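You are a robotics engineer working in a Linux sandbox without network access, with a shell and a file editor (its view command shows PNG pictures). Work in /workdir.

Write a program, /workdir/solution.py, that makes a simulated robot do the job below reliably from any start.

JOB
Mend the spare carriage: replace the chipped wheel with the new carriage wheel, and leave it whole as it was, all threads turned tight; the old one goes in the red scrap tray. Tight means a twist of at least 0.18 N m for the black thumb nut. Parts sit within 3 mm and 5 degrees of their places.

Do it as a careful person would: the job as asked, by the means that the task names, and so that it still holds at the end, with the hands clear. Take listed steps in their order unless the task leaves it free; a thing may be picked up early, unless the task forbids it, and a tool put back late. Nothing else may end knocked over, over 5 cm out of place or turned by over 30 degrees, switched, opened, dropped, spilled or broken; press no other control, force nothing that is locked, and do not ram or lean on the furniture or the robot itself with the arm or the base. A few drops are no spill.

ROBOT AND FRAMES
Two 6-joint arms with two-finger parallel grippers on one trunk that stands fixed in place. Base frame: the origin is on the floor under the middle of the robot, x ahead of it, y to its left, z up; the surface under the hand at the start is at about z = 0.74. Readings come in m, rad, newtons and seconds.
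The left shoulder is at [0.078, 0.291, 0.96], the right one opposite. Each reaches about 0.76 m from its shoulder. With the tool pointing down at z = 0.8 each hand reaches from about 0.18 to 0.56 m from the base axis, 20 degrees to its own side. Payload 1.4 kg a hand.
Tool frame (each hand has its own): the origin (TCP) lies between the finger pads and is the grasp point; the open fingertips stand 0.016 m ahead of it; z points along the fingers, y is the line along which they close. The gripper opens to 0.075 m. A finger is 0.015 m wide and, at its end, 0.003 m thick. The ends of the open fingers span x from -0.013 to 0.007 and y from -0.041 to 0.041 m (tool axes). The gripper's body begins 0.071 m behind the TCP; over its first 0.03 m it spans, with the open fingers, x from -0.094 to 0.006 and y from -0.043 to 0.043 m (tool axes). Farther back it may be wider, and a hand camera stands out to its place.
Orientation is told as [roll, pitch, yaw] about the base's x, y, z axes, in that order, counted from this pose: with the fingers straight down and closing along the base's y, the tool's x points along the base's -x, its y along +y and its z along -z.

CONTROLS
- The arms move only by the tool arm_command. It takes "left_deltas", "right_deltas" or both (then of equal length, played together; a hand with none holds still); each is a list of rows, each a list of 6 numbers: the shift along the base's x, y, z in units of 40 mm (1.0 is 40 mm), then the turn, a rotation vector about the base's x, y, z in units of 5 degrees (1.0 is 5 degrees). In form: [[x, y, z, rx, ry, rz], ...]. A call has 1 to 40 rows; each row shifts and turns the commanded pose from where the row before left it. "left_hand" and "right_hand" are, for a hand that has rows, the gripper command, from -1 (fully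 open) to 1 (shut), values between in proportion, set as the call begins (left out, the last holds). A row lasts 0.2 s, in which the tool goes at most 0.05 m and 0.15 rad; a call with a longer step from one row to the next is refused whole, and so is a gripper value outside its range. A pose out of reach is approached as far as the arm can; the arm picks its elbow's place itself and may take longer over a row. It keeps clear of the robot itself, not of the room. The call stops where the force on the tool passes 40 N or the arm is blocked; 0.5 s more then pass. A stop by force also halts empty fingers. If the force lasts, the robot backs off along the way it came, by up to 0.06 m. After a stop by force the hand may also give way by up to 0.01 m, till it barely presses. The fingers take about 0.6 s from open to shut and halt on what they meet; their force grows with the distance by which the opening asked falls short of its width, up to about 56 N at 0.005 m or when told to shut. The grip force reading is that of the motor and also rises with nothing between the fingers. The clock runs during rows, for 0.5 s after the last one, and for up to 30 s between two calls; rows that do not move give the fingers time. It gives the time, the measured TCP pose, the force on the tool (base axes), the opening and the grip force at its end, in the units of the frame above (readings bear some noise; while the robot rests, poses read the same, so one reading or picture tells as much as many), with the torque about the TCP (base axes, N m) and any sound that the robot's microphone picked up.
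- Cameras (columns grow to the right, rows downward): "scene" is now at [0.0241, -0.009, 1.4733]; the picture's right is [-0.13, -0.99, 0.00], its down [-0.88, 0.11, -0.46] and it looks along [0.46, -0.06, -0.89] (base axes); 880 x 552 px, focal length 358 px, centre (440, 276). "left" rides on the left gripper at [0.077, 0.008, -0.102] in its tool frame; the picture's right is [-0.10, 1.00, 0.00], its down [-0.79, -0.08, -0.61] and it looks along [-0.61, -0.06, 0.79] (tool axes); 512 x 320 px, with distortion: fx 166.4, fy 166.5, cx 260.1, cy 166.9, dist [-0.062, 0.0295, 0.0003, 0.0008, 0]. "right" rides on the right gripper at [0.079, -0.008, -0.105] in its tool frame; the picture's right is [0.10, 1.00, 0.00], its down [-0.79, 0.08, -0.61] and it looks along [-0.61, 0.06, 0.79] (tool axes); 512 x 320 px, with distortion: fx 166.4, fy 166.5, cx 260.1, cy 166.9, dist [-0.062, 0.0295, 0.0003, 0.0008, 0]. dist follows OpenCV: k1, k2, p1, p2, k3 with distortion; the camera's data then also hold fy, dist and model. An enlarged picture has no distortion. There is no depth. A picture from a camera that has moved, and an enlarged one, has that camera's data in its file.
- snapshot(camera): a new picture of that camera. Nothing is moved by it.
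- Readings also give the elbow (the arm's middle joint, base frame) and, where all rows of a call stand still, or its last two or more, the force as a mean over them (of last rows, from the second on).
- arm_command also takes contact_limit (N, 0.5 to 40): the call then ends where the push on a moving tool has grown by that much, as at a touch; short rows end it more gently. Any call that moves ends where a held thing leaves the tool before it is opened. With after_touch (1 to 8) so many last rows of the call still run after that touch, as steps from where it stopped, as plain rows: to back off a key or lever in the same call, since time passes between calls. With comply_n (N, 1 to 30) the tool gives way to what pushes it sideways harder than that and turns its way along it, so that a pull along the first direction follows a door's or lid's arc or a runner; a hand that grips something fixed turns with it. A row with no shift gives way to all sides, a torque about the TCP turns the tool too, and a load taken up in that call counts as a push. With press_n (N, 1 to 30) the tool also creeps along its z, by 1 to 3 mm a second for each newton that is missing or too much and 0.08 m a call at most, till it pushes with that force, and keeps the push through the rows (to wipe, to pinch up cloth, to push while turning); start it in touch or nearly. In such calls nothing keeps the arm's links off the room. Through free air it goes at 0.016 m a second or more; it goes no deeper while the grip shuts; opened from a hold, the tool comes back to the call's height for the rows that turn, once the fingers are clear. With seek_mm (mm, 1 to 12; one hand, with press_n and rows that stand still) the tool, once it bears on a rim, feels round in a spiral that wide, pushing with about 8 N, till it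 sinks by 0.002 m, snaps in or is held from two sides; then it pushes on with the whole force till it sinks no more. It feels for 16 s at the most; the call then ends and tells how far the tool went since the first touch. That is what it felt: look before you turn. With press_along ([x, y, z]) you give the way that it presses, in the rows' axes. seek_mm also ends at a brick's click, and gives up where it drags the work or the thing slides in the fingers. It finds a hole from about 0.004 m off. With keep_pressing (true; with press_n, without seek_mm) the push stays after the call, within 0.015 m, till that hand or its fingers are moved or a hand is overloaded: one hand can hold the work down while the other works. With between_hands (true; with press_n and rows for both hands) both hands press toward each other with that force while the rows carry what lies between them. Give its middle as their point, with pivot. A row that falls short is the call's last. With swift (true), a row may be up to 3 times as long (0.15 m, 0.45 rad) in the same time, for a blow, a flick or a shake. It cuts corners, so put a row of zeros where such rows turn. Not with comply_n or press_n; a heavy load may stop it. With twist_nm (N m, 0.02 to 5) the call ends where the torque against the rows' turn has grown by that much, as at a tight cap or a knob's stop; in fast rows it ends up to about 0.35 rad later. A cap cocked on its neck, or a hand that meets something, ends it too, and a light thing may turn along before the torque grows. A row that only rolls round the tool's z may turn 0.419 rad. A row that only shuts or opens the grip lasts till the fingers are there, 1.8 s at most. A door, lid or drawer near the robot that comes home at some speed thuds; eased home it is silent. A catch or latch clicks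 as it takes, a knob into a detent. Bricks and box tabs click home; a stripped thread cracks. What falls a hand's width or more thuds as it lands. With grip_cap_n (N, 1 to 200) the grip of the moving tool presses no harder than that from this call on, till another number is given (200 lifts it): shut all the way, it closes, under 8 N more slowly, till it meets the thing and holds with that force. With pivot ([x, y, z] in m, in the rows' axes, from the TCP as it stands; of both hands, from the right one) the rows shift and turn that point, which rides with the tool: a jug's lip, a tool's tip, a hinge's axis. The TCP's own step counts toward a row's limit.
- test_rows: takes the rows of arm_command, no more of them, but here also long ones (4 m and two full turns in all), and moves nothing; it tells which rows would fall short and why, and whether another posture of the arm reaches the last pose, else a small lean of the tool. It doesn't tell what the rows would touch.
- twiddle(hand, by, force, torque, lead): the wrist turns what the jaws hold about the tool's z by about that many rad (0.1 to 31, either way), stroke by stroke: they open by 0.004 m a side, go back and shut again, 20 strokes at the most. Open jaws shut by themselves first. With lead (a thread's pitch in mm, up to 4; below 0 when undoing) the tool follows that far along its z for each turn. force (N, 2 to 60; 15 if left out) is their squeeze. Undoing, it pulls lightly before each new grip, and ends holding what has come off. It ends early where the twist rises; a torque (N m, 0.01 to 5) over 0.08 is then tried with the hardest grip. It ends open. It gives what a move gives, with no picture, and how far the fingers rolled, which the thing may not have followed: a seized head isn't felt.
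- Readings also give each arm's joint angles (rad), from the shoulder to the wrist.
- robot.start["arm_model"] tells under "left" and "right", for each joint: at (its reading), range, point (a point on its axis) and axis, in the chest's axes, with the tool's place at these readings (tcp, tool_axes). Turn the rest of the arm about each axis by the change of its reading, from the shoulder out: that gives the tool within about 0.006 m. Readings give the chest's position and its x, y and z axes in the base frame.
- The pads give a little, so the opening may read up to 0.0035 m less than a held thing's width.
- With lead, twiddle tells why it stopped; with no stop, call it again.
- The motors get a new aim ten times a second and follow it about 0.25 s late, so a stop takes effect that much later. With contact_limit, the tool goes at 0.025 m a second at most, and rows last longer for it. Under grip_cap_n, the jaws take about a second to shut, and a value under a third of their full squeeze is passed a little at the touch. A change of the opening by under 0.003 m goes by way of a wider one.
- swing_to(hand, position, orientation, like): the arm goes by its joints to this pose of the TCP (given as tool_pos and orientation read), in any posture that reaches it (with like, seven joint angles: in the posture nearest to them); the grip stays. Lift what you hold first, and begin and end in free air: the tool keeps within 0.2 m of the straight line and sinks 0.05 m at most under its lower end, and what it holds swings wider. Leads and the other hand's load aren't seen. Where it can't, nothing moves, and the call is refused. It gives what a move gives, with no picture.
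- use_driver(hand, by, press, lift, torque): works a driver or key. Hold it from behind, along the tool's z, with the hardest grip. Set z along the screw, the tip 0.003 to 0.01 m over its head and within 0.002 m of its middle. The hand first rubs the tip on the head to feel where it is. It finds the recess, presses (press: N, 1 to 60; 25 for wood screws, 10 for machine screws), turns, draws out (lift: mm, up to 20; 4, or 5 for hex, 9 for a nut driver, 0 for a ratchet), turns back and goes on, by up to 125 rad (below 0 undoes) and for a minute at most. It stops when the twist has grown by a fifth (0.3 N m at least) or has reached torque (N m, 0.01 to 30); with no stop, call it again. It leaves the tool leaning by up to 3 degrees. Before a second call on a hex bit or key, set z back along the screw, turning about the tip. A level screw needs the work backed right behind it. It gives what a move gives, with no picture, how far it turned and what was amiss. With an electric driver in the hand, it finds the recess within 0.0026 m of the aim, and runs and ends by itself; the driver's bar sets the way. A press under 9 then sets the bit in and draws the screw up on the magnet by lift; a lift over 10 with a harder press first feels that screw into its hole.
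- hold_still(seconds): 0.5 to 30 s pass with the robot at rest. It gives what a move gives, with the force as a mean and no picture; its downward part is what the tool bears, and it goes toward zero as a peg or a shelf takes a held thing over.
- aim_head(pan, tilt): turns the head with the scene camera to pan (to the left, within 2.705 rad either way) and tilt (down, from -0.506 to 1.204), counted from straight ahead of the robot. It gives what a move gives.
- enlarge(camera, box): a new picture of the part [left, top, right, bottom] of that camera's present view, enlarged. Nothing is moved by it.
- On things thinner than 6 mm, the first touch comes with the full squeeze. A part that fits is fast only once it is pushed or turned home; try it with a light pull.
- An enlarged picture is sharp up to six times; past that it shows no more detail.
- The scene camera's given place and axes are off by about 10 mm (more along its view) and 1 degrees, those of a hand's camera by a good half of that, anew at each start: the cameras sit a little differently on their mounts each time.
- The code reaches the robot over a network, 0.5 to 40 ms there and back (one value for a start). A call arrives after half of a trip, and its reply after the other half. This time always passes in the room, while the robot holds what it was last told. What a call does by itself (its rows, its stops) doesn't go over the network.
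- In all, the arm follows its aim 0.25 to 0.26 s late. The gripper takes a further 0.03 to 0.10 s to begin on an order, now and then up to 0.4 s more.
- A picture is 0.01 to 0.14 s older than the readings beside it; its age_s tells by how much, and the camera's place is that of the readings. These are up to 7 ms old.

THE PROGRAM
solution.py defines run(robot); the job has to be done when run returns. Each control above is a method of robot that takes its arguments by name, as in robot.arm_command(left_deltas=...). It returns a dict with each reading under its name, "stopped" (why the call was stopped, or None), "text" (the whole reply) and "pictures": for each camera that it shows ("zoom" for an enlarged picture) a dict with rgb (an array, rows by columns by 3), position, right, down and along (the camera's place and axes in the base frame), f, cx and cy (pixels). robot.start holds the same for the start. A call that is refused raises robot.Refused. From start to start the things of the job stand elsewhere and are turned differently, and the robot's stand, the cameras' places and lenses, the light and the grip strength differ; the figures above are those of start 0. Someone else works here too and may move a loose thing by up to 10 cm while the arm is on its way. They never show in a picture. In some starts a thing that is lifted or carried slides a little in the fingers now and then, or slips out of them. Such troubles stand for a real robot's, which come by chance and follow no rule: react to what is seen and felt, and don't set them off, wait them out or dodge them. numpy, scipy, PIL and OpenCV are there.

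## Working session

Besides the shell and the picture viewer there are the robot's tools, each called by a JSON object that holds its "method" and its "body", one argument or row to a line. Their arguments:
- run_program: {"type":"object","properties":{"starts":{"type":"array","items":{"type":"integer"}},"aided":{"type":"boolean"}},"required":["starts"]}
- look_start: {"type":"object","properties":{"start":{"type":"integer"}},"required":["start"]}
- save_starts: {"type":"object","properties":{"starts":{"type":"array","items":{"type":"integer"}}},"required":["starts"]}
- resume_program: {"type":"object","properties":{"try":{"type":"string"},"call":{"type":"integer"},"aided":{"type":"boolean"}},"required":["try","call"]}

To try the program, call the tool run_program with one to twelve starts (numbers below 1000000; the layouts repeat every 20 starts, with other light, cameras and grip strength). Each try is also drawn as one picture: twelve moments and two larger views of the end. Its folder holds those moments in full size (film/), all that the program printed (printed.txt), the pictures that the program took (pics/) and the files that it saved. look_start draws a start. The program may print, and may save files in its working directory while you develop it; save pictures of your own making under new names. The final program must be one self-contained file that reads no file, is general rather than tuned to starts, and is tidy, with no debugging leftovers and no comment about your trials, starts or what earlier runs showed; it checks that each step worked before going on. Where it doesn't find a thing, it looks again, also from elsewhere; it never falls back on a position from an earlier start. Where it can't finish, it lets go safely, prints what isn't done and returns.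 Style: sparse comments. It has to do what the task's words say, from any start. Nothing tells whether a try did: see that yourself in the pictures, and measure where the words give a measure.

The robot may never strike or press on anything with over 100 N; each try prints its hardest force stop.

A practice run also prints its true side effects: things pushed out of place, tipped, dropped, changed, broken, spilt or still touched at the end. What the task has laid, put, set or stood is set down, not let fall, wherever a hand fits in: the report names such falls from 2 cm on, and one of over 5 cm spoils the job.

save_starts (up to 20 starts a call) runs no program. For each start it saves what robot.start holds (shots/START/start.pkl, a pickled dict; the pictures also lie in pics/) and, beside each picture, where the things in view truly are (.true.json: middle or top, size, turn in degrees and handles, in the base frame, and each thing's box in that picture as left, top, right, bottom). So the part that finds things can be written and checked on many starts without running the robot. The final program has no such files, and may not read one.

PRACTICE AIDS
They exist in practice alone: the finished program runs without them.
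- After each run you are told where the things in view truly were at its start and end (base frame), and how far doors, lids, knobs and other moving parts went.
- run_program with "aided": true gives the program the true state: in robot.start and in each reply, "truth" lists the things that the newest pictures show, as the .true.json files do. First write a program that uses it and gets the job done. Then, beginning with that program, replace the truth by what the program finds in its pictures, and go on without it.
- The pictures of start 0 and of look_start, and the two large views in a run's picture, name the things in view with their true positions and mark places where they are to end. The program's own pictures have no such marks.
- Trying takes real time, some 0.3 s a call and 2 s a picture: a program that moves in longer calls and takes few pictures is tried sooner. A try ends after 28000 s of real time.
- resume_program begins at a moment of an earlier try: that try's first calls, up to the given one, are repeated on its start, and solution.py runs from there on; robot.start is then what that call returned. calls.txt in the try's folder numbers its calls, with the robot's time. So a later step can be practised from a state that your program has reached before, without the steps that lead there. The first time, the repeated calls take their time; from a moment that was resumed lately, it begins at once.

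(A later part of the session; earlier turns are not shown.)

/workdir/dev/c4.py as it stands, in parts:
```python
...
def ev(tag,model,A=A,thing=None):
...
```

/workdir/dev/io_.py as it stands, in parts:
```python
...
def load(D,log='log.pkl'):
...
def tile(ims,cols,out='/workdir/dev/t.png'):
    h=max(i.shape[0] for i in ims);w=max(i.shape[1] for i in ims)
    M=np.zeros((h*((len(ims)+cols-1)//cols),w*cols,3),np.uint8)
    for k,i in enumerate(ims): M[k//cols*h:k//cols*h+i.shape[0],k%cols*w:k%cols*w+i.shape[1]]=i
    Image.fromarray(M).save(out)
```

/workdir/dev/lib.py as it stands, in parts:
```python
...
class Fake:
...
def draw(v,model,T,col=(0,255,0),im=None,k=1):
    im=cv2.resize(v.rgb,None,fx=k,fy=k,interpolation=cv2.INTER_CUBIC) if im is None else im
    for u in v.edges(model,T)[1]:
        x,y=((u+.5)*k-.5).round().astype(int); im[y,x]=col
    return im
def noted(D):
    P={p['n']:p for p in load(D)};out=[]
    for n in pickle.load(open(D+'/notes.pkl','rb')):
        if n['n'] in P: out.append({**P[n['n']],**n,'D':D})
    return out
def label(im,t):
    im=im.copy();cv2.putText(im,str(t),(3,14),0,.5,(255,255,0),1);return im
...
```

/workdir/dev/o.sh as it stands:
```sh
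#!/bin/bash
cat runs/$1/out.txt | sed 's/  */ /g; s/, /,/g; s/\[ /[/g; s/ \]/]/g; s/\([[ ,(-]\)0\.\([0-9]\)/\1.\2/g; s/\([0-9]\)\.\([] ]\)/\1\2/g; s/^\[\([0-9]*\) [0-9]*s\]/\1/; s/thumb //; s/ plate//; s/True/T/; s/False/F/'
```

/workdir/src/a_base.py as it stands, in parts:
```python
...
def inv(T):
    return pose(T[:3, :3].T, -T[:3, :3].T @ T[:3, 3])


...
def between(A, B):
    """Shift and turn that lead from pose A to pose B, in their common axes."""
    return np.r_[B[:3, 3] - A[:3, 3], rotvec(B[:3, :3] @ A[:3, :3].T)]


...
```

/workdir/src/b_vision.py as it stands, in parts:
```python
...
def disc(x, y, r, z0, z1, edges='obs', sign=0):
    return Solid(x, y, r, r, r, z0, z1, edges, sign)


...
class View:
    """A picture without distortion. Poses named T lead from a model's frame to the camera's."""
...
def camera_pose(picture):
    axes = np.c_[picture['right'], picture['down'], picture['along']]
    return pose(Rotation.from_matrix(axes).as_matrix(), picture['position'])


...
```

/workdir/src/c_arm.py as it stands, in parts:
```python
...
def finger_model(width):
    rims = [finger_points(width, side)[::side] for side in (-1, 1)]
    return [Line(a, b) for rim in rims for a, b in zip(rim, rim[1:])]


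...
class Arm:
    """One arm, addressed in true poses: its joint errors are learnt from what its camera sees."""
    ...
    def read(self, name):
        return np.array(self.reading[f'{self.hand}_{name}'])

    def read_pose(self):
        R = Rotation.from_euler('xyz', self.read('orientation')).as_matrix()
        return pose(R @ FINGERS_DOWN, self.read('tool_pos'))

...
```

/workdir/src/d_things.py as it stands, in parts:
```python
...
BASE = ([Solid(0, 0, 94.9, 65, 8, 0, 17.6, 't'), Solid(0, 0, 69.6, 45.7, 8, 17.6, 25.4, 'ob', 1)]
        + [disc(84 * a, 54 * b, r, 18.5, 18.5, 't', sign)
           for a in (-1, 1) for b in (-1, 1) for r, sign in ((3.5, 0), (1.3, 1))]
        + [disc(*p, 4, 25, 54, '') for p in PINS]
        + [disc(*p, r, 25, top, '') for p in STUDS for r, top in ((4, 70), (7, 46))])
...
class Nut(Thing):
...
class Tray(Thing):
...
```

View /workdir/dev/t.png

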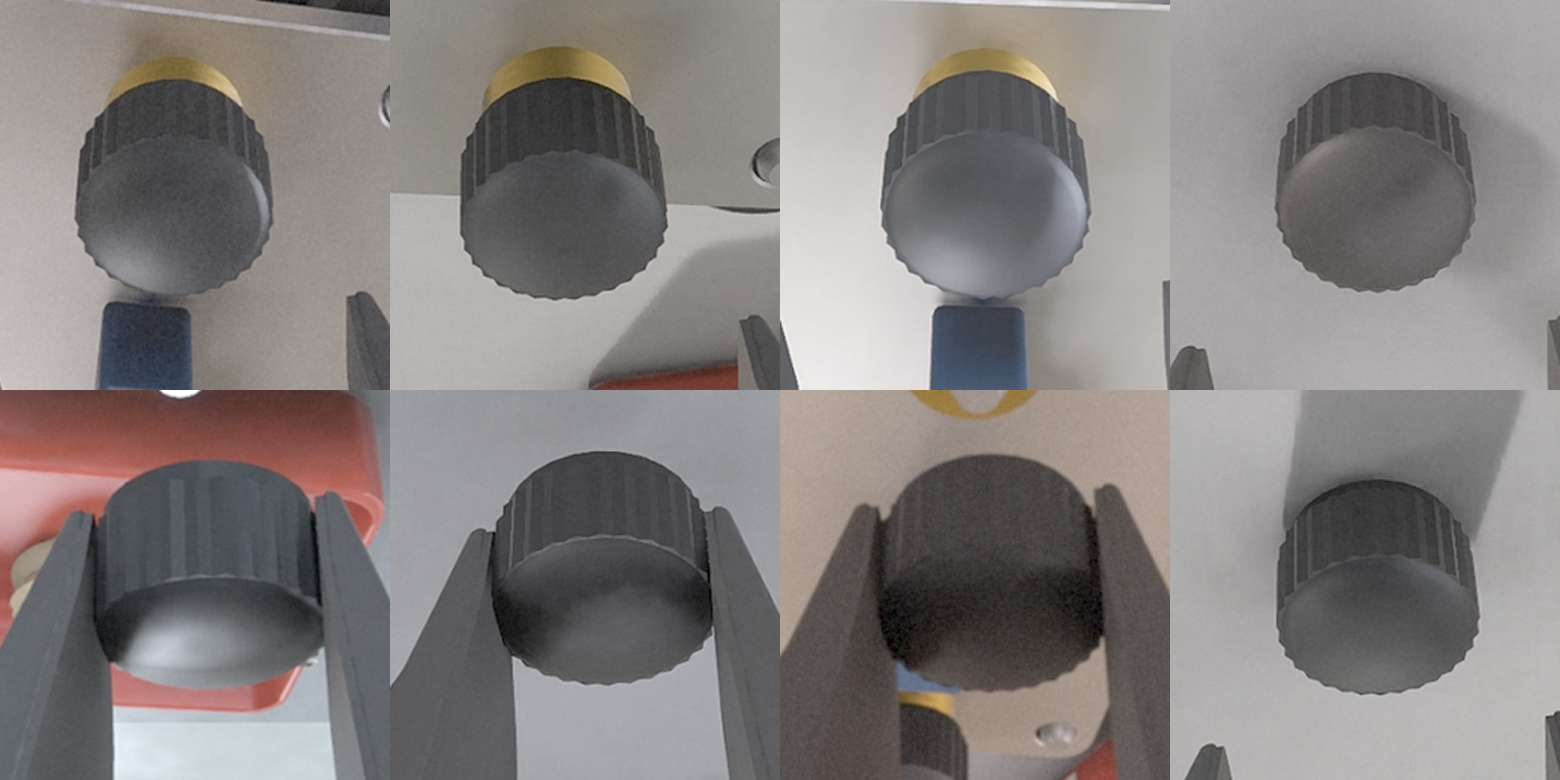

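```bash
cd /workdir && cat > dev/c5.py <<'E'
exec(open('/workdir/dev/c4.py').read().split("\nif __name__")[0])
for r,z in ((13.7,15.5),(13.5,15.5),(13.6,16)):
    R=ev(f'both {r} {z}',[disc(0,0,13.1,0,3,'b',1),disc(0,0,13.9,3,15,'os',1),disc(0,0,r,z,z,'t')])
R=ev(f'B',[disc(0,0,13.1,0,3,'b',1),disc(0,0,13.75,3,15.6,'os',1),disc(0,0,13.6,15.6,15.6,'t')])
ims=[]
for a,r in zip(A,R):
    if r[6]<14 and (np.isnan(r[1]) or r[4] and np.linalg.norm(r[1:4])>2.3):
        print(a['id'],r);v=a['v'];im=draw(v,Nut().model,inv(v.pose)@a['g'],(255,0,0))
        ims.append(label(im,a['id']))
tile(ims,3)
E
time python3 dev/c5.py
```

```text
both 13.7 15.5 held q [0.65 0.66 0.69 0.78] xy [1.05 1.57 2.03 2.09] z [-1.14 -0.69 -0.16  0.65  0.67] none 0
both 13.7 15.5 free q [0.24 0.58 0.66 0.83] xy [0.84 1.46 1.97 5.14] z [-1.46 -0.38  0.47  1.61  7.17] none 5
   absent [0.03 0.   0.06 0.   0.06 0.06 0.  ]
both 13.5 15.5 held q [0.64 0.65 0.75 0.81] xy [0.87 1.35 1.52 1.62] z [-0.75 -0.37  0.14  0.82  1.04] none 0
both 13.5 15.5 free q [0.24 0.63 0.7  0.81] xy [0.75 2.28 3.07 5.19] z [-1.11  0.02  0.98  2.25  7.46] none 4
   absent [0.05 0.   0.05 0.   0.04 0.07 0.  ]
both 13.6 16 held q [0.49 0.49 0.51 0.56] xy [2.19 2.5  3.   3.13] z [-2.27 -2.21 -1.45 -0.36 -0.12] none 45
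both 13.6 16 free q [0.19 0.58 0.62 0.71] xy [1.13 1.9  2.8  5.1 ] z [-2.61 -0.47  0.78  1.73  7.17] none 9
   absent [0.03 0.02 0.05 0.   0.06 0.06 0.  ]
B held q [0.67 0.7  0.77 0.82] xy [1.54 1.95 2.27 2.47] z [-1.61 -1.33 -0.72 -0.01  0.25] none 0
B free q [0.25 0.59 0.65 0.77] xy [1.37 2.13 2.7  5.18] z [-2.36 -0.47  0.81  2.27  8.04] none 9
   absent [0.03 0.   0.05 0.   0.05 0.06 0.  ]
('012_start15', 18) [ 0.7  -1.6   0.81  2.25  1.    0.    0.39]
('012_start15', 59) [ 0.8  -0.85  1.15  2.11  1.    0.    0.6 ]
('012_start2', 291) [ 0.8   2.3  -0.91 -1.61  1.    1.    1.02]
('012_start5', 310) [ 0.76  5.15 -0.59  8.04  1.    0.    2.14]
('012_start5', 313) [0.82 0.47 2.14 1.06 1.   0.   9.06]
('013_start0', 286) [0.76 1.23 1.77 1.21 1.   0.   9.91]
('013_start0', 310) [0.76 1.54 1.79 2.54 1.   0.   8.86]
('013_start11', 59) [0.6   nan  nan  nan 0.   0.   0.37]
('013_start11', 62) [ 0.66 -1.64  1.05  2.27  1.    0.    2.27]
('013_start11', 68) [ 0.67 -1.65  1.08  2.08  1.    0.    1.11]
('013_start11', 71) [0.6   nan  nan  nan 0.   0.   0.98]
('013_start11', 74) [ 0.68 -1.55  0.97  1.95  1.    0.    3.08]
('013_start11', 77) [0.59  nan  nan  nan 0.   0.   1.06]
('013_start11', 80) [ 0.69 -1.59  0.97  2.07  1.    0.    1.24]
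('013_start11', 86) [ 0.65 -1.58  1.    1.97  1.    0.    0.91]
('013_start11', 92) [ 0.66 -1.61  0.95  2.1   1.    0.    1.18]
('013_start11', 98) [ 0.65 -1.63  1.05  2.15  1.    0.    1.36]
('013_start11', 339) [ 0.69  1.83 -1.22 -0.75  1.    1.    1.41]
('013_start11', 469) [ 0.57   nan   nan   nan  1.    0.   10.93]
('013_start11', 489) [0.6   nan  nan  nan 1.   0.   2.81]
('013_start12', 291) [0.79 1.01 2.52 1.9  1.   0.   7.39]
('013_start12', 397) [0.84 1.38 1.58 1.31 1.   0.   8.54]
('013_start12', 426) [0.59  nan  nan  nan 1.   0.   1.35]
('013_start12', 449) [0.59  nan  nan  nan 1.   0.   1.33]
('013_start13', 17) [ 0.69 -1.18  0.42  2.    1.    0.    3.58]
('013_start13', 435) [0.27  nan  nan  nan 0.   0.   9.18]
('013_start13', 437) [0.25  nan  nan  nan 0.   0.   9.18]
('013_start13', 439) [ 0.75  2.25 -1.32 -2.36  1.    0.    9.06]
('013_start14', 335) [ 0.86  2.09 -0.56 -1.2   1.    1.    0.97]
('013_start16', 284) [0.75 1.12 1.42 1.48 1.   0.   8.78]
('013_start16', 311) [0.75 2.39 2.75 2.98 1.   0.   8.6 ]
('013_start16', 467) [0.82 1.22 2.29 1.46 1.   0.   8.98]
('013_start19', 17) [ 0.7  -1.38  0.6   1.81  1.    0.    2.24]
('013_start19', 59) [ 0.83 -0.91  0.98  2.52  1.    0.    2.42]
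('013_start19', 306) [0.76 1.64 1.85 1.82 1.   0.   7.97]
('013_start19', 309) [ 0.83 -0.96  1.84  1.69  1.    0.    6.98]
('013_start19', 334) [0.8  1.75 1.91 2.05 1.   0.   7.89]
('013_start19', 417) [ 0.78 -1.    1.57  2.67  1.    0.    8.82]
('013_start19', 501) [ 0.72 -1.75  1.14  2.22  1.    0.    8.68]
('013_start5', 387) [0.81 1.47 1.21 1.4  1.   0.   8.8 ]
('013_start9', 333) [0.86 0.65 2.01 1.19 1.   0.   7.67]
real	1m8.918s
user	1m4.507s
sys	0m4.541s
```

```bash
cd /workdir && cat > dev/c5.py <<'E'
exec(open('/workdir/dev/c4.py').read().split("\nif __name__")[0])
for r0,z0,r,z in ((13.9,14.7,13.7,14.7),(13.9,15,13.8,14.7),(13.9,15,13.6,15),(13.8,15,13.7,15)):
    R=ev(f'both {r0} {z0} {r} {z}',[disc(0,0,13.1,0,3,'b',1),disc(0,0,r0,3,z0,'os',1),disc(0,0,r,z,z,'t')])
ims=[]
for a,r in zip(A,R):
    if r[6]<14 and (np.isnan(r[1]) or r[4] and np.linalg.norm(r[1:4])>3):
        print(a['id'],r);v=a['v'];im=draw(v,Nut().model,inv(v.pose)@a['g'],(0,255,0))
        ims.append(label(im,a['id']))
tile(ims[:6],3)
E
time python3 dev/c5.py; grep -n -A6 '^\[431 ' runs/013_start13/out.txt; sed -n 430,436p runs/013_start13/calls.txt | cut -c1-200
```

```text
both 13.9 14.7 13.7 14.7 held q [0.6  0.63 0.71 0.8 ] xy [1.   1.66 2.73 3.05] z [0.6  0.78 1.48 2.2  2.46] none 1
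both 13.9 14.7 13.7 14.7 free q [0.25 0.65 0.72 0.82] xy [0.78 1.26 1.89 5.15] z [-0.2   0.39  1.44  2.31  7.86] none 2
   absent [0.03 0.   0.05 0.   0.05 0.06 0.  ]
both 13.9 15 13.8 14.7 held q [0.57 0.58 0.6  0.69] xy [0.76 1.31 2.4  2.64] z [-0.42  0.06  0.76  1.76  2.09] none 8
both 13.9 15 13.8 14.7 free q [0.21 0.62 0.67 0.78] xy [0.56 0.98 1.58 5.21] z [-1.52 -0.54  0.89  1.85  7.26] none 2
   absent [0.03 0.   0.06 0.   0.05 0.06 0.  ]
both 13.9 15 13.6 15 held q [0.6  0.65 0.71 0.79] xy [0.78 1.27 1.65 2.22] z [-0.14  0.07  0.76  1.48  1.74] none 1
both 13.9 15 13.6 15 free q [0.24 0.65 0.7  0.8 ] xy [0.67 1.56 1.92 5.13] z [-0.28  0.18  1.03  1.91  7.88] none 2
   absent [0.04 0.   0.05 0.   0.04 0.06 0.  ]
both 13.8 15 13.7 15 held q [0.59 0.69 0.74 0.82] xy [0.77 1.3  1.6  2.13] z [-0.15  0.1   0.77  1.49  1.7 ] none 1
both 13.8 15 13.7 15 free q [0.24 0.63 0.7  0.83] xy [0.68 1.62 2.16 5.13] z [-0.02  0.32  1.08  1.89  8.11] none 2
   absent [0.04 0.   0.06 0.   0.05 0.06 0.  ]
('012_start5', 310) [ 0.77  5.   -1.14  8.11  1.    0.    2.14]
('013_start11', 339) [0.59  nan  nan  nan 1.   1.   1.41]
('013_start13', 435) [0.24  nan  nan  nan 0.   0.   9.18]
('013_start13', 437) [0.26  nan  nan  nan 0.   0.   9.18]
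('013_start16', 311) [0.77 1.69 1.75 2.38 1.   0.   8.6 ]
219:[431 851s]    started 7.8 [5.3 0.8 8.5] 0.0259
220-[435 854s]    fit thumb nut 0.27 [ 8.1 -1.3  7.6 -0.   0.1 -0. ] False
221-[437 858s]    fit thumb nut 0.25 [19.4 -0.5 -7.6  0.1  0.2  0. ] False
222-[439 860s]    fit thumb nut 0.72 [ 0.3  0.3  5.8 -0.3 -0.3  0.3] True
223-[440 860s]    look 0.96 [ 0.8 -0.3  0.8 -3.2 -0.1  0.7]
224-[440 860s]    at thumb nut False [471.1  -6.5 808.7] err [ 1.  -0.3 -1. ] tilt 0
225-[445 873s]    do 0 6.4 [2.3 3.3 6.5] -0.79 0.0272 0.08 0.05
430 850.0 s arm_command
431 850.9 s arm_command
432 851.6 s arm_command
433 852.9 s arm_command
434 854.4 s arm_command
435 854.4 s enlarge
436 858.2 s arm_command
real	1m9.035s
user	1m4.428s
sys	0m4.762s
```

View /workdir/dev/t.png

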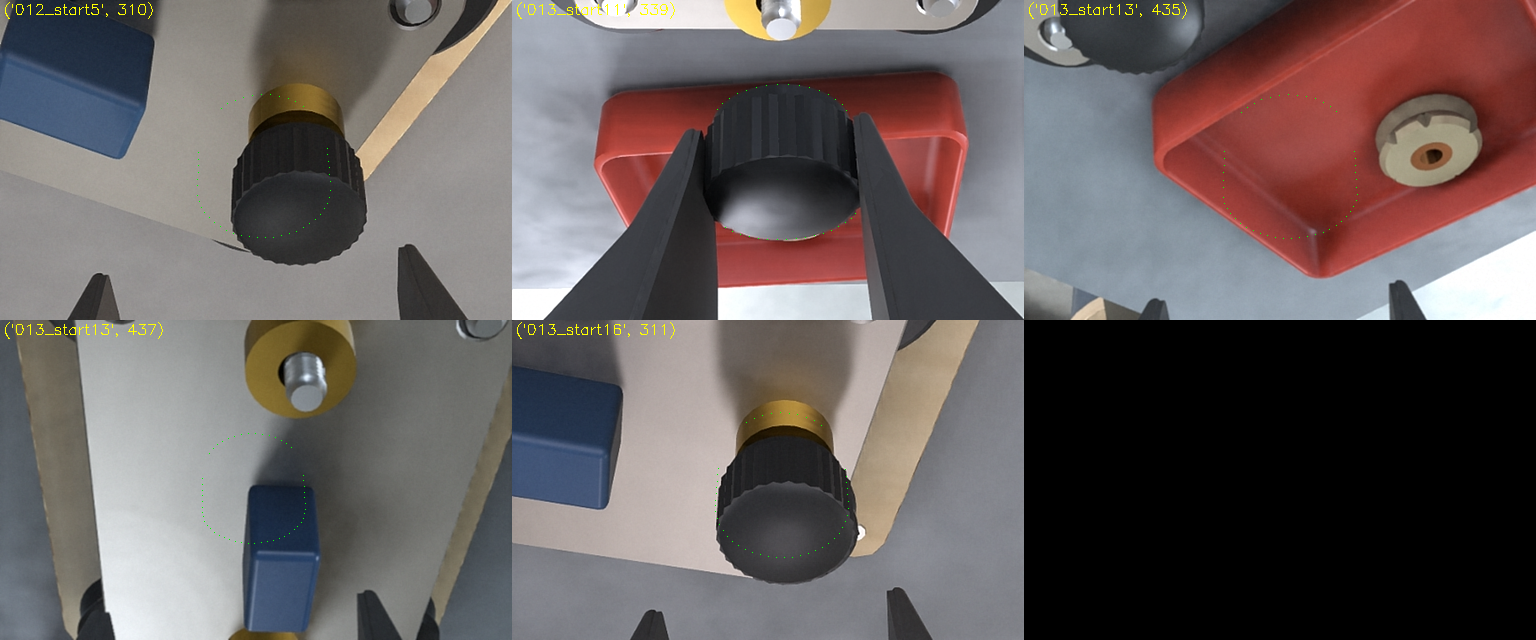

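```bash
cd /workdir && cat > dev/c6.py <<'E'
exec(open('/workdir/dev/lib.py').read())
for D in sorted(glob.glob('/workdir/runs/01[23]_*')):
    arm=Arm(Fake(D),'left');M=arm.mount;L=pickle.load(open(D+'/log.pkl','rb'));E=[]
    for n,name,kw,e,last in L:
        if name=='enlarge' and kw['camera']=='left':
            arm.reading=last;p=e['pictures']['zoom']
            d=between(arm.read_pose()@M,camera_pose(p))*1000
            E.append((n,np.linalg.norm(d[:3]),np.linalg.norm(d[3:]),p.get('age_s',-1)))
    E=np.array(E);print(D[-12:],np.median(E[:,1:],0),[tuple(e.round(1).tolist()) for e in E if e[1]>1 or e[2]>8])
L=pickle.load(open('/workdir/runs/013_start13/log.pkl','rb'))
for n,name,kw,e,last in L[431:440]:
    print(n,name,len(kw.get('left_deltas',[])),kw.get('box'),last['time'],last['left_tool_pos'],last['left_orientation'],[(t['name'],t.get('centre')) for t in e.get('truth') or [] if 'nut' in t['name']])
    if name=='enlarge': print('    ',{k:np.round(v,3) for k,v in e['pictures']['zoom'].items() if k in('f','cx','cy','position')})
E
python3 dev/c6.py
```

```text
/012_start15 [0.67 2.17 0.04] [(13.0, 1.7, 3.5, 0.0), (140.0, 1.1, 2.2, 0.1), (203.0, 1.0, 3.8, 0.0), (204.0, 1.0, 3.8, 0.0), (278.0, 1.9, 3.7, 0.0), (279.0, 1.9, 3.5, 0.1), (354.0, 1.9, 3.6, 0.0), (355.0, 2.1, 3.4, 0.0)]
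s/012_start2 [0.76 1.28 0.04] [(13.0, 1.5, 1.1, 0.0), (149.0, 1.2, 1.8, 0.0), (150.0, 1.2, 1.9, 0.0), (158.0, 1.0, 1.7, 0.1), (164.0, 1.1, 1.3, 0.0), (188.0, 1.1, 1.8, 0.1), (218.0, 1.0, 1.7, 0.0), (219.0, 1.0, 1.8, 0.0), (232.0, 1.2, 1.6, 0.0), (259.0, 1.4, 1.4, 0.0), (302.0, 2.0, 0.6, 0.0), (303.0, 2.1, 1.0, 0.0), (386.0, 1.6, 0.7, 0.0), (387.0, 1.3, 2.0, 0.0)]
s/012_start5 [0.77 1.65 0.04] [(13.0, 1.4, 2.0, 0.0), (112.0, 1.0, 1.2, 0.0), (138.0, 1.4, 1.6, 0.0), (143.0, 1.1, 1.7, 0.1), (145.0, 1.0, 2.0, 0.0), (146.0, 1.0, 2.0, 0.0), (175.0, 1.6, 3.1, 0.1), (181.0, 1.5, 2.4, 0.0), (228.0, 1.2, 1.8, 0.0), (309.0, 1.3, 1.3, 0.0), (310.0, 2.5, 8.2, 0.0), (312.0, 1.5, 1.7, 0.0), (313.0, 1.5, 1.7, 0.1)]
s/013_start0 [0.38 2.16 0.12] [(13.0, 1.3, 3.2, 0.1), (286.0, 1.3, 3.2, 0.1), (287.0, 1.3, 3.6, 0.1), (310.0, 1.7, 2.4, 0.1), (311.0, 1.9, 2.1, 0.1), (335.0, 1.1, 3.4, 0.1), (336.0, 1.4, 3.6, 0.1), (422.0, 1.1, 4.5, 0.1), (423.0, 1.1, 4.4, 0.1)]
/013_start11 [0.99 1.17 0.04] [(13.0, 2.3, 0.9, 0.0), (17.0, 1.1, 1.5, 0.0), (18.0, 1.1, 1.5, 0.0), (51.0, 1.1, 2.1, 0.0), (59.0, 1.2, 0.7, 0.0), (63.0, 1.0, 1.3, 0.0), (65.0, 1.3, 1.2, 0.0), (68.0, 1.1, 1.0, 0.1), (69.0, 1.2, 0.7, 0.0), (71.0, 1.0, 1.2, 0.0), (77.0, 1.1, 0.8, 0.0), (80.0, 1.2, 0.9, 0.0), (81.0, 1.2, 1.0, 0.0), (83.0, 1.2, 1.2, 0.0), (86.0, 1.2, 0.8, 0.0), (87.0, 1.1, 1.0, 0.0), (89.0, 1.1, 1.4, 0.0), (95.0, 1.0, 1.0, 0.0), (193.0, 1.4, 1.4, 0.0), (194.0, 1.4, 1.4, 0.0), (202.0, 1.2, 0.2, 0.0), (207.0, 1.3, 1.2, 0.0), (221.0, 2.5, 1.5, 0.0), (229.0, 2.6, 1.4, 0.1), (252.0, 1.2, 0.8, 0.0), (255.0, 1.1, 1.7, 0.0), (263.0, 1.4, 0.8, 0.0), (270.0, 1.2, 1.2, 0.0), (271.0, 1.2, 1.2, 0.0), (284.0, 1.5, 1.4, 0.0), (285.0, 1.6, 1.4, 0.0), (294.0, 1.0, 0.5, 0.0), (295.0, 1.0, 0.4, 0.0), (306.0, 1.0, 1.1, 0.0), (329.0, 1.0, 1.7,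 0.0), (330.0, 1.0, 1.8, 0.0), (332.0, 1.0, 0.4, 0.0), (338.0, 1.1, 1.0, 0.0), (339.0, 1.1, 1.0, 0.1), (348.0, 2.3, 2.4, 0.1), (349.0, 2.4, 9.1, 0.0), (510.0, 2.2, 1.8, 0.1), (511.0, 2.1, 3.0, 0.0)]
/013_start12 [0.99 1.28 0.11] [(11.0, 1.0, 1.0, 0.1), (13.0, 2.1, 1.3, 0.1), (124.0, 1.5, 1.3, 0.1), (130.0, 1.3, 0.5, 0.1), (148.0, 1.5, 1.8, 0.1), (149.0, 1.5, 1.8, 0.1), (157.0, 1.5, 0.5, 0.1), (162.0, 1.3, 1.6, 0.1), (164.0, 1.1, 1.8, 0.1), (174.0, 1.0, 1.6, 0.1), (176.0, 2.2, 4.1, 0.1), (183.0, 2.8, 2.6, 0.1), (205.0, 1.2, 2.9, 0.1), (207.0, 1.5, 2.4, 0.1), (214.0, 1.6, 0.8, 0.1), (215.0, 1.6, 0.8, 0.1), (226.0, 1.4, 1.7, 0.1), (227.0, 1.4, 1.7, 0.1), (248.0, 1.2, 0.7, 0.1), (249.0, 1.3, 0.6, 0.1), (251.0, 1.2, 0.9, 0.1), (259.0, 1.2, 1.4, 0.1), (260.0, 1.2, 1.5, 0.1), (269.0, 1.1, 0.5, 0.1), (270.0, 1.2, 0.6, 0.1), (291.0, 2.1, 3.3, 0.1), (292.0, 2.3, 3.3, 0.1), (370.0, 2.6, 2.3, 0.1), (371.0, 2.5, 2.2, 0.1), (397.0, 2.6, 2.9, 0.1), (398.0, 2.9, 2.7, 0.1), (400.0, 1.2, 1.0, 0.1), (401.0, 1.2, 1.0, 0.1), (412.0, 1.0, 0.5, 0.1), (423.0, 2.5, 1.8, 0.1), (424.0, 2.5, 1.8, 0.1), (446.0, 2.4, 3.6, 0.1), (447.0, 2.3, 3.4, 0.1), (449.0, 1.1, 0.8, 0.1), (450.0, 1.2, 0.8, 0.1), (468.0, 2.3, 3.1, 0.1), (469.0, 2.3, 3.0, 0.1), (542.0, 1.0, 0.9, 0.1), (543.0, 1.1, 0.8, 0.1)]
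/013_start13 [0.98 1.56 0.03] [(11.0, 1.0, 0.7, 0.0), (13.0, 1.7, 2.7, 0.0), (17.0, 1.2, 1.0, 0.0), (18.0, 1.2, 1.0, 0.0), (59.0, 1.0, 0.5, 0.0), (60.0, 1.0, 0.5, 0.0), (213.0, 1.2, 0.9, 0.0), (214.0, 1.2, 0.9, 0.0), (229.0, 1.3, 2.0, 0.0), (230.0, 1.2, 2.0, 0.0), (238.0, 1.0, 0.8, 0.0), (256.0, 1.2, 0.7, 0.0), (258.0, 1.3, 3.5, 0.0), (266.0, 2.1, 3.8, 0.0), (269.0, 1.1, 1.6, 0.0), (285.0, 1.2, 2.6, 0.0), (287.0, 2.3, 3.5, 0.0), (310.0, 2.2, 2.9, 0.0), (314.0, 1.2, 2.1, 0.0), (316.0, 2.3, 2.9, 0.0), (324.0, 2.3, 3.9, 0.0), (348.0, 1.2, 1.1, 0.0), (355.0, 1.1, 2.1, 0.0), (356.0, 1.1, 1.9, 0.0), (367.0, 1.2, 2.0, 0.0), (368.0, 1.7, 2.8, 0.0), (378.0, 1.0, 1.1, 0.0), (390.0, 1.1, 1.7, 0.0), (391.0, 1.1, 1.7, 0.0), (412.0, 1.1, 1.8, 0.0), (413.0, 1.2, 1.7, 0.0), (423.0, 1.1, 0.5, 0.0), (424.0, 1.1, 0.6, 0.0), (435.0, 1.6, 2.3, 0.0), (605.0, 2.1, 2.3, 0.0), (606.0, 2.0, 2.3, 0.0), (667.0, 1.2, 2.5, 0.0), (668.0, 1.3, 2.5, 0.0)]
/013_start14 [0.85 2.02 0.03] [(13.0, 1.5, 1.7, 0.0), (201.0, 1.1, 2.8, 0.0), (203.0, 1.0, 1.6, 0.0), (212.0, 1.0, 1.8, 0.0), (214.0, 2.0, 2.7, 0.0), (222.0, 2.1, 2.4, 0.0), (250.0, 1.1, 1.4, 0.0), (258.0, 1.2, 2.8, 0.0), (259.0, 1.2, 2.7, 0.0), (298.0, 1.0, 2.9, 0.0), (345.0, 2.2, 2.3, 0.0), (346.0, 3.5, 7.5, 0.0), (444.0, 1.1, 2.1, 0.0), (445.0, 1.1, 2.1, 0.0), (456.0, 1.8, 3.5, 0.0), (457.0, 1.9, 4.3, 0.0), (480.0, 2.1, 2.5, 0.0), (481.0, 2.1, 2.6, 0.0)]
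/013_start16 [0.6  1.53 0.09] [(13.0, 1.2, 1.6, 0.1), (154.0, 1.1, 2.5, 0.1), (284.0, 1.7, 2.0, 0.1), (285.0, 1.7, 1.9, 0.1), (311.0, 1.6, 2.0, 0.1), (312.0, 1.6, 2.0, 0.1), (337.0, 1.4, 2.3, 0.1), (338.0, 1.4, 2.4, 0.1), (365.0, 1.5, 2.9, 0.1), (366.0, 1.5, 2.8, 0.1), (467.0, 1.6, 1.5, 0.1), (468.0, 1.3, 1.8, 0.1)]
/013_start17 [0.47 1.84 0.08] [(13.0, 1.4, 3.3, 0.1), (186.0, 1.0, 3.0, 0.1), (310.0, 1.6, 3.4, 0.1), (311.0, 1.6, 3.4, 0.1), (418.0, 1.4, 4.1, 0.1), (419.0, 1.4, 4.0, 0.1)]
/013_start18 [0.44 1.81 0.03] [(13.0, 1.4, 4.5, 0.0), (149.0, 1.0, 3.5, 0.0), (153.0, 1.0, 3.4, 0.0)]
/013_start19 [0.77 1.28 0.04] [(13.0, 1.8, 2.6, 0.0), (59.0, 1.1, 0.3, 0.0), (60.0, 1.1, 0.3, 0.0), (158.0, 1.1, 1.5, 0.0), (159.0, 1.1, 1.5, 0.0), (172.0, 1.5, 2.3, 0.0), (184.0, 1.1, 2.5, 0.0), (220.0, 1.3, 1.2, 0.0), (227.0, 1.3, 2.4, 0.1), (228.0, 1.3, 2.5, 0.0), (239.0, 1.1, 1.9, 0.0), (240.0, 1.5, 1.7, 0.0), (249.0, 1.2, 2.4, 0.0), (250.0, 1.2, 2.5, 0.0), (284.0, 1.1, 1.4, 0.0), (285.0, 1.1, 1.4, 0.0), (306.0, 2.3, 2.3, 0.0), (307.0, 2.8, 2.3, 0.0), (334.0, 2.1, 2.9, 0.0), (335.0, 1.4, 3.0, 0.0), (439.0, 2.2, 1.6, 0.0), (440.0, 2.1, 1.6, 0.0)]
s/013_start5 [0.71 1.41 0.04] [(13.0, 1.4, 2.4, 0.0), (17.0, 1.0, 0.8, 0.0), (18.0, 1.0, 0.8, 0.0), (105.0, 1.2, 1.7, 0.0), (137.0, 1.1, 1.0, 0.0), (166.0, 1.7, 1.3, 0.1), (173.0, 1.2, 1.8, 0.0), (175.0, 1.1, 1.7, 0.0), (195.0, 1.4, 3.1, 0.0), (286.0, 1.7, 1.9, 0.0), (287.0, 1.7, 1.9, 0.0), (387.0, 2.0, 2.1, 0.0), (388.0, 1.9, 2.4, 0.1)]
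s/013_start6 [0.38 1.77 0.03] [(13.0, 1.3, 3.7, 0.0)]
s/013_start9 [0.71 1.73 0.03] [(13.0, 2.1, 2.6, 0.0), (17.0, 1.1, 2.0, 0.0), (18.0, 1.1, 2.1, 0.0), (145.0, 1.0, 1.9, 0.0), (146.0, 1.0, 1.9, 0.0), (169.0, 1.0, 2.7, 0.0), (187.0, 1.1, 3.7, 0.0), (196.0, 1.1, 2.5, 0.0), (287.0, 1.2, 1.4, 0.0), (288.0, 1.3, 2.5, 0.0), (333.0, 1.5, 3.6, 0.0), (334.0, 1.6, 3.6, 0.0), (413.0, 1.1, 2.2, 0.0), (434.0, 2.0, 2.7, 0.0), (435.0, 2.0, 2.7, 0.0)]
432 arm_command 1 None 851.6 [0.4941, 0.0011, 0.825] [-0.112, -0.391, -1.372] [('black thumb nut', [0.394, 0.178, 0.748]), ('black thumb nut', [0.481, -0.014, 0.818])]
433 arm_command 3 None 852.9 [0.4944, 0.0013, 0.8251] [-0.114, -0.391, -1.374] [('black thumb nut', [0.394, 0.178, 0.748]), ('black thumb nut', [0.481, -0.014, 0.818])]
434 arm_command 5 None 854.4 [0.4918, 0.0028, 0.862] [-0.136, -0.372, -1.367] [('black thumb nut', [0.394, 0.178, 0.748]), ('black thumb nut', [0.481, -0.014, 0.818])]
435 enlarge 0 [205, 88, 307, 152] 854.4 [0.4918, 0.0028, 0.862] [-0.136, -0.372, -1.367] [('black thumb nut', [0.394, 0.178, 0.748]), ('black thumb nut', [0.481, -0.014, 0.818])]
     {'position': array([0.49, 0.12, 0.93]), 'f': np.float64(813.7), 'cx': np.float64(276.9), 'cy': np.float64(392.9)}
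436 arm_command 16 None 858.2 [0.4386, 0.0361, 0.903] [-0.038, -0.321, -0.618] [('black thumb nut', [0.394, 0.178, 0.748]), ('black thumb nut', [0.481, -0.014, 0.818])]
437 enlarge 0 [213, 95, 306, 153] 858.2 [0.4386, 0.0361, 0.903] [-0.038, -0.321, -0.618] [('black thumb nut', [0.394, 0.178, 0.748]), ('black thumb nut', [0.481, -0.014, 0.818])]
     {'position': array([0.36, 0.11, 0.98]), 'f': np.float64(899.8), 'cx': np.float64(259.5), 'cy': np.float64(394.9)}
438 arm_command 4 None 859.6 [0.427, 0.0435, 0.8889] [-0.033, -0.266, -0.616] [('black thumb nut', [0.394, 0.178, 0.748]), ('black thumb nut', [0.481, -0.014, 0.818])]
439 enlarge 0 [215, 112, 308, 170] 859.6 [0.427, 0.0435, 0.8889] [-0.033, -0.266, -0.616] [('black thumb nut', [0.394, 0.178, 0.748]), ('black thumb nut', [0.481, -0.014, 0.818])]
     {'position': array([0.35, 0.11, 0.97]), 'f': np.float64(905.1), 'cx': np.float64(248.4), 'cy': np.float64(302.5)}
440 enlarge 0 [143, 0, 395, 158] 859.6 [0.427, 0.0435, 0.8889] [-0.033, -0.266, -0.616] [('black thumb nut', [0.394, 0.178, 0.748]), ('black thumb nut', [0.481, -0.014, 0.818])]
     {'position': array([0.35, 0.11, 0.97]), 'f': np.float64(325.4), 'cx': np.float64(238.4), 'cy': np.float64(337.3)}
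```

```bash
cd /workdir && cat > dev/c7.py <<'E'
exec(open('/workdir/dev/c2.py').read().split("if __name__")[0])
ims=[]
for a in sys.argv[1:]:
    D,ns=a.split(':');N={n['n']:n for n in noted('/workdir/runs/'+D)}
    for k in ns.split(','):
        n=N[int(k)];v=View(n['pic']);v.pose=n['tool']@n['mount']
        im=draw(v,finger_model(n['width']),inv(n['mount']),(0,255,255))
        if 'C' in n:
            draw(v,BASE,inv(v.pose)@n['C'],im=im);draw(v,Tray().model,inv(v.pose)@n['tray'],im=im)
            for name,p,s in n['parts']:
                t={'thumb nut':Nut,'collar':Collar,'cover plate':Cover}.get(name,Wheel)();draw(v,t.model,inv(v.pose)@p,(255,0,255),im=im)
        ims.append(label(im,f'{D} {k}'));print(k,n['file'][-20:],n['pic'].get('age_s'),n['tool'][:3,3]*1000)
tile(ims,min(3,len(ims)) if len(ims)!=4 else 2)
E
python3 dev/c7.py 013_start13:435,437,439,440
```

```text
435 13/pics/486_zoom.png 0.027 [471.97  -0.21 863.59]
437 13/pics/489_zoom.png 0.03 [420.79  31.79 909.5 ]
439 13/pics/491_zoom.png 0.044 [409.6   39.16 893.91]
440 13/pics/492_zoom.png 0.014 [409.6   39.16 893.91]
```

View /workdir/dev/t.png

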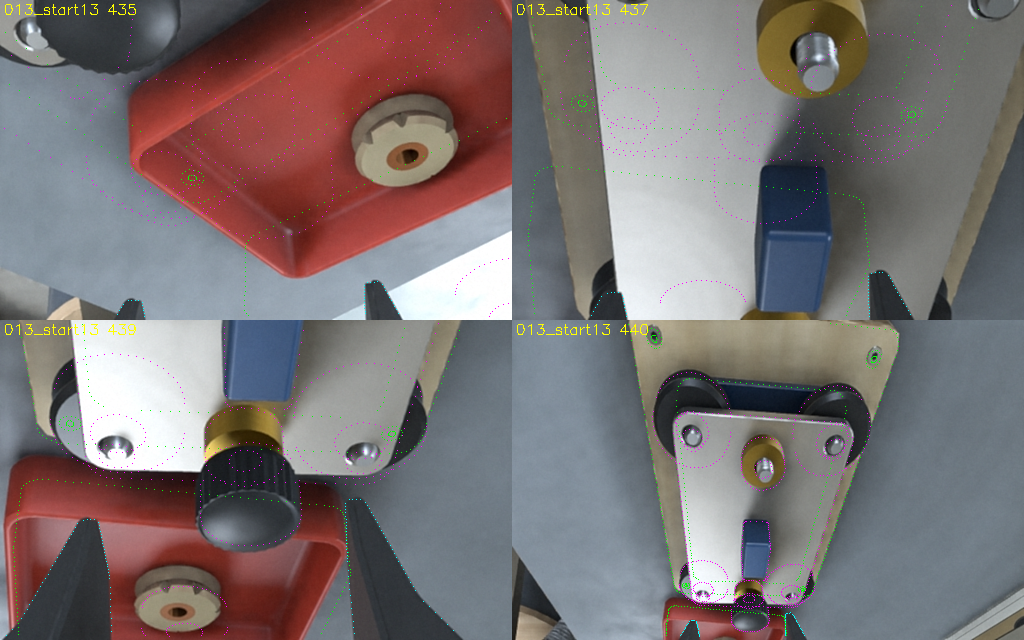

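```bash
cd /workdir && cat > dev/c8.py <<'E'
exec(open('/workdir/dev/lib.py').read())
A=[]
for D in sorted(glob.glob(f'/workdir/runs/{sys.argv[1]}_*')):
    L=open(D+'/out.txt').read().split('\n')
    lk=[(int(l.split()[0][1:]),np.array(l.split('look')[1].split('[')[1].strip(' ]').split(),float)) for l in L if '  look ' in l][3:]
    A+=[(np.linalg.norm(d[:3]),np.linalg.norm(d[3:])) for n,d in lk]
    for n,d in lk:
        if np.linalg.norm(d[:3])>4 or np.linalg.norm(d[3:])>18: print(D[-12:],n,d)
print(len(A),np.percentile(A,[50,90,99],axis=0))
E
python3 dev/c8.py '01[23]'; bash dev/o.sh 013_start0 | awk '$1>=118 && $1<=140'; python3 - <<'E'
import pickle,numpy as np
L=pickle.load(open('/workdir/runs/013_start13/log.pkl','rb'))
for n,name,kw,e,last in L[427:442]:
    if name!='enlarge': print(n,last['left_joint angles'],last['left_contact_force'],last['left_wrist_torque'],last['left_gripper_width'])
print(L[433][3]['text'][-600:])
E
```

```text
s/012_start5 312 [-2.6  2.3 -4.   7.8 12.7  1.3]
/013_start11 349 [-2.4 -0.4 -4.1 10.   5.6 -5.2]
/013_start13 584 [-4.2 -0.9 -0.8  5.5 -8.6 -6.2]
/013_start13 594 [ 4.5  0.7  1.3 -3.3  2.   6.8]
/013_start14 346 [ -4.2   1.    0.8  -0.9 -14.2  -1.6]
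/013_start17 60 [ 1.   4.  -1.  -0.7  0.9  2.6]
327 [[ 1.49  4.02]
 [ 2.66  8.53]
 [ 4.39 12.45]]
119 fit collar .95 [-.8 -1.2 1.2 -.1 -0 1] T
119 at collar F [336.4 194.8 740.2] err [-.7 .2 .7] tilt 0
119 STEP take a collar off
121 fit collar .9 [1.6 .1 .6 0 -.2 .4] T
122 look .99 [-1.6 -.1 -.5 -.9 2.4 -2.9]
122 at collar T [453.2 16.9 793.1] err [.3 .2 .6] tilt 0
126 landed [-.5 .9 -1.3] [-2.2 2.2 .1]
127 gripped .0204
129 TEXT arm_command ['stopped in row 26 (left hand): the force on the tool passed its limit at 40 N (the readings are from after the stop); the commanded pose is now the measured one'] stopped in row 26 (left hand): the force on the tool passed its limit at 40 N (the readings are from after the stop); the commanded pose is now the measured one
129 UPSET stopped in row 26 (left hand): the force on the tool passed its limit at 40 N (the readings are from after the stop); the commanded pose is now the measured one
132 fit collar .9 [-.2 -.2 .1 -0 .1 0] T
132 in hand err [-8.1 7.2 .3] tilt 2
134 down [.7 -.3 2.8] [-1.7 -.4 3.8]
138 fit collar .92 [.4 -.2 2.1 .4 .1 .4] T
138 at collar F [417.2 483.5 742.1] err [-7 6.8 2.6] tilt 0
138 STEP take a cover off
140 fit cover .94 [-.8 -.2 -.4 .3 -1.9 -3.7] T
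428 [0.602, 0.949, 0.0, 1.054, 0.808, 1.534, -0.017] [-0.7, 0.3, 0.8] [0.04, 0.0, -0.03] 0.0259
429 [0.6, 0.949, 0.0, 1.066, 0.791, 1.534, -0.017] [1.2, -0.2, -0.6] [-0.05, 0.15, 0.01] 0.0259
430 [0.548, 1.108, 0.0, 0.749, 1.096, 1.211, -0.812] [1.9, 0.6, 3.4] [-0.17, 0.15, 0.02] 0.0259
431 [0.55, 1.114, 0.0, 0.735, 1.103, 1.21, -0.815] [5.1, -2.9, -4.0] [-0.28, 0.48, 0.03] 0.0259
432 [0.548, 1.127, 0.0, 0.707, 1.119, 1.208, -0.812] [1.5, 0.3, -1.4] [-0.19, -0.02, -0.03] 0.0259
433 [0.546, 1.131, 0.0, 0.7, 1.122, 1.208, -0.815] [0.5, -1.0, -1.3] [0.04, -0.02, 0.02] 0.041
434 [0.546, 1.264, 0.0, 0.286, 1.433, 1.208, -0.815] [-0.2, -0.2, -0.4] [0.01, 0.01, -0.03] 0.041
436 [0.595, 0.637, 0.0, 1.285, 0.901, 1.525, -0.023] [-2.1, 2.1, -0.3] [-0.05, -0.01, -0.03] 0.041
438 [0.597, 0.642, 0.0, 1.325, 0.911, 1.532, -0.017] [-1.7, 1.3, -0.9] [0.0, -0.01, 0.02] 0.041
441 [0.649, 1.054, 0.0, 0.717, 1.15, 1.868, 0.777] [1.1, 0.0, 0.8] [0.0, -0.02, 0.0] 0.0439
442 [0.651, 1.08, 0.0, 0.798, 1.063, 1.868, 0.777] [-0.5, 0.8, -0.2] [0.01, -0.04, 0.0] 0.0439
.286, 1.433, 1.208, -0.815]
left_elbow: [0.2919, 0.1589, 1.0402]
right_tool_pos: [0.2002, -0.4616, 0.9992]
right_orientation: [-0.002, 0.008, -0.841]
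right_contact_force: [0.6, -0.1, 0.5]
right_wrist_torque: [0.01, -0.03, 0.01]
right_gripper_width: 0.0751
right_finger_force: 0.0
right_joint angles: [-0.852, -0.045, 0.0, 1.794, 1.401, 1.573, -0.01]
right_elbow: [0.0649, -0.306, 1.224]
left joints allow a turn about the tool's z of: [1.222, 0.0]
chest position: [0.0001, -0.0002, 0.9601]
chest axes: [[1.0, 0.0, 0.0], [0.0, 1.0, 0.0], [0.0, 0.0, 1.0]]
head pan, tilt: [0.251, 1.031]
stops so far: 3
```

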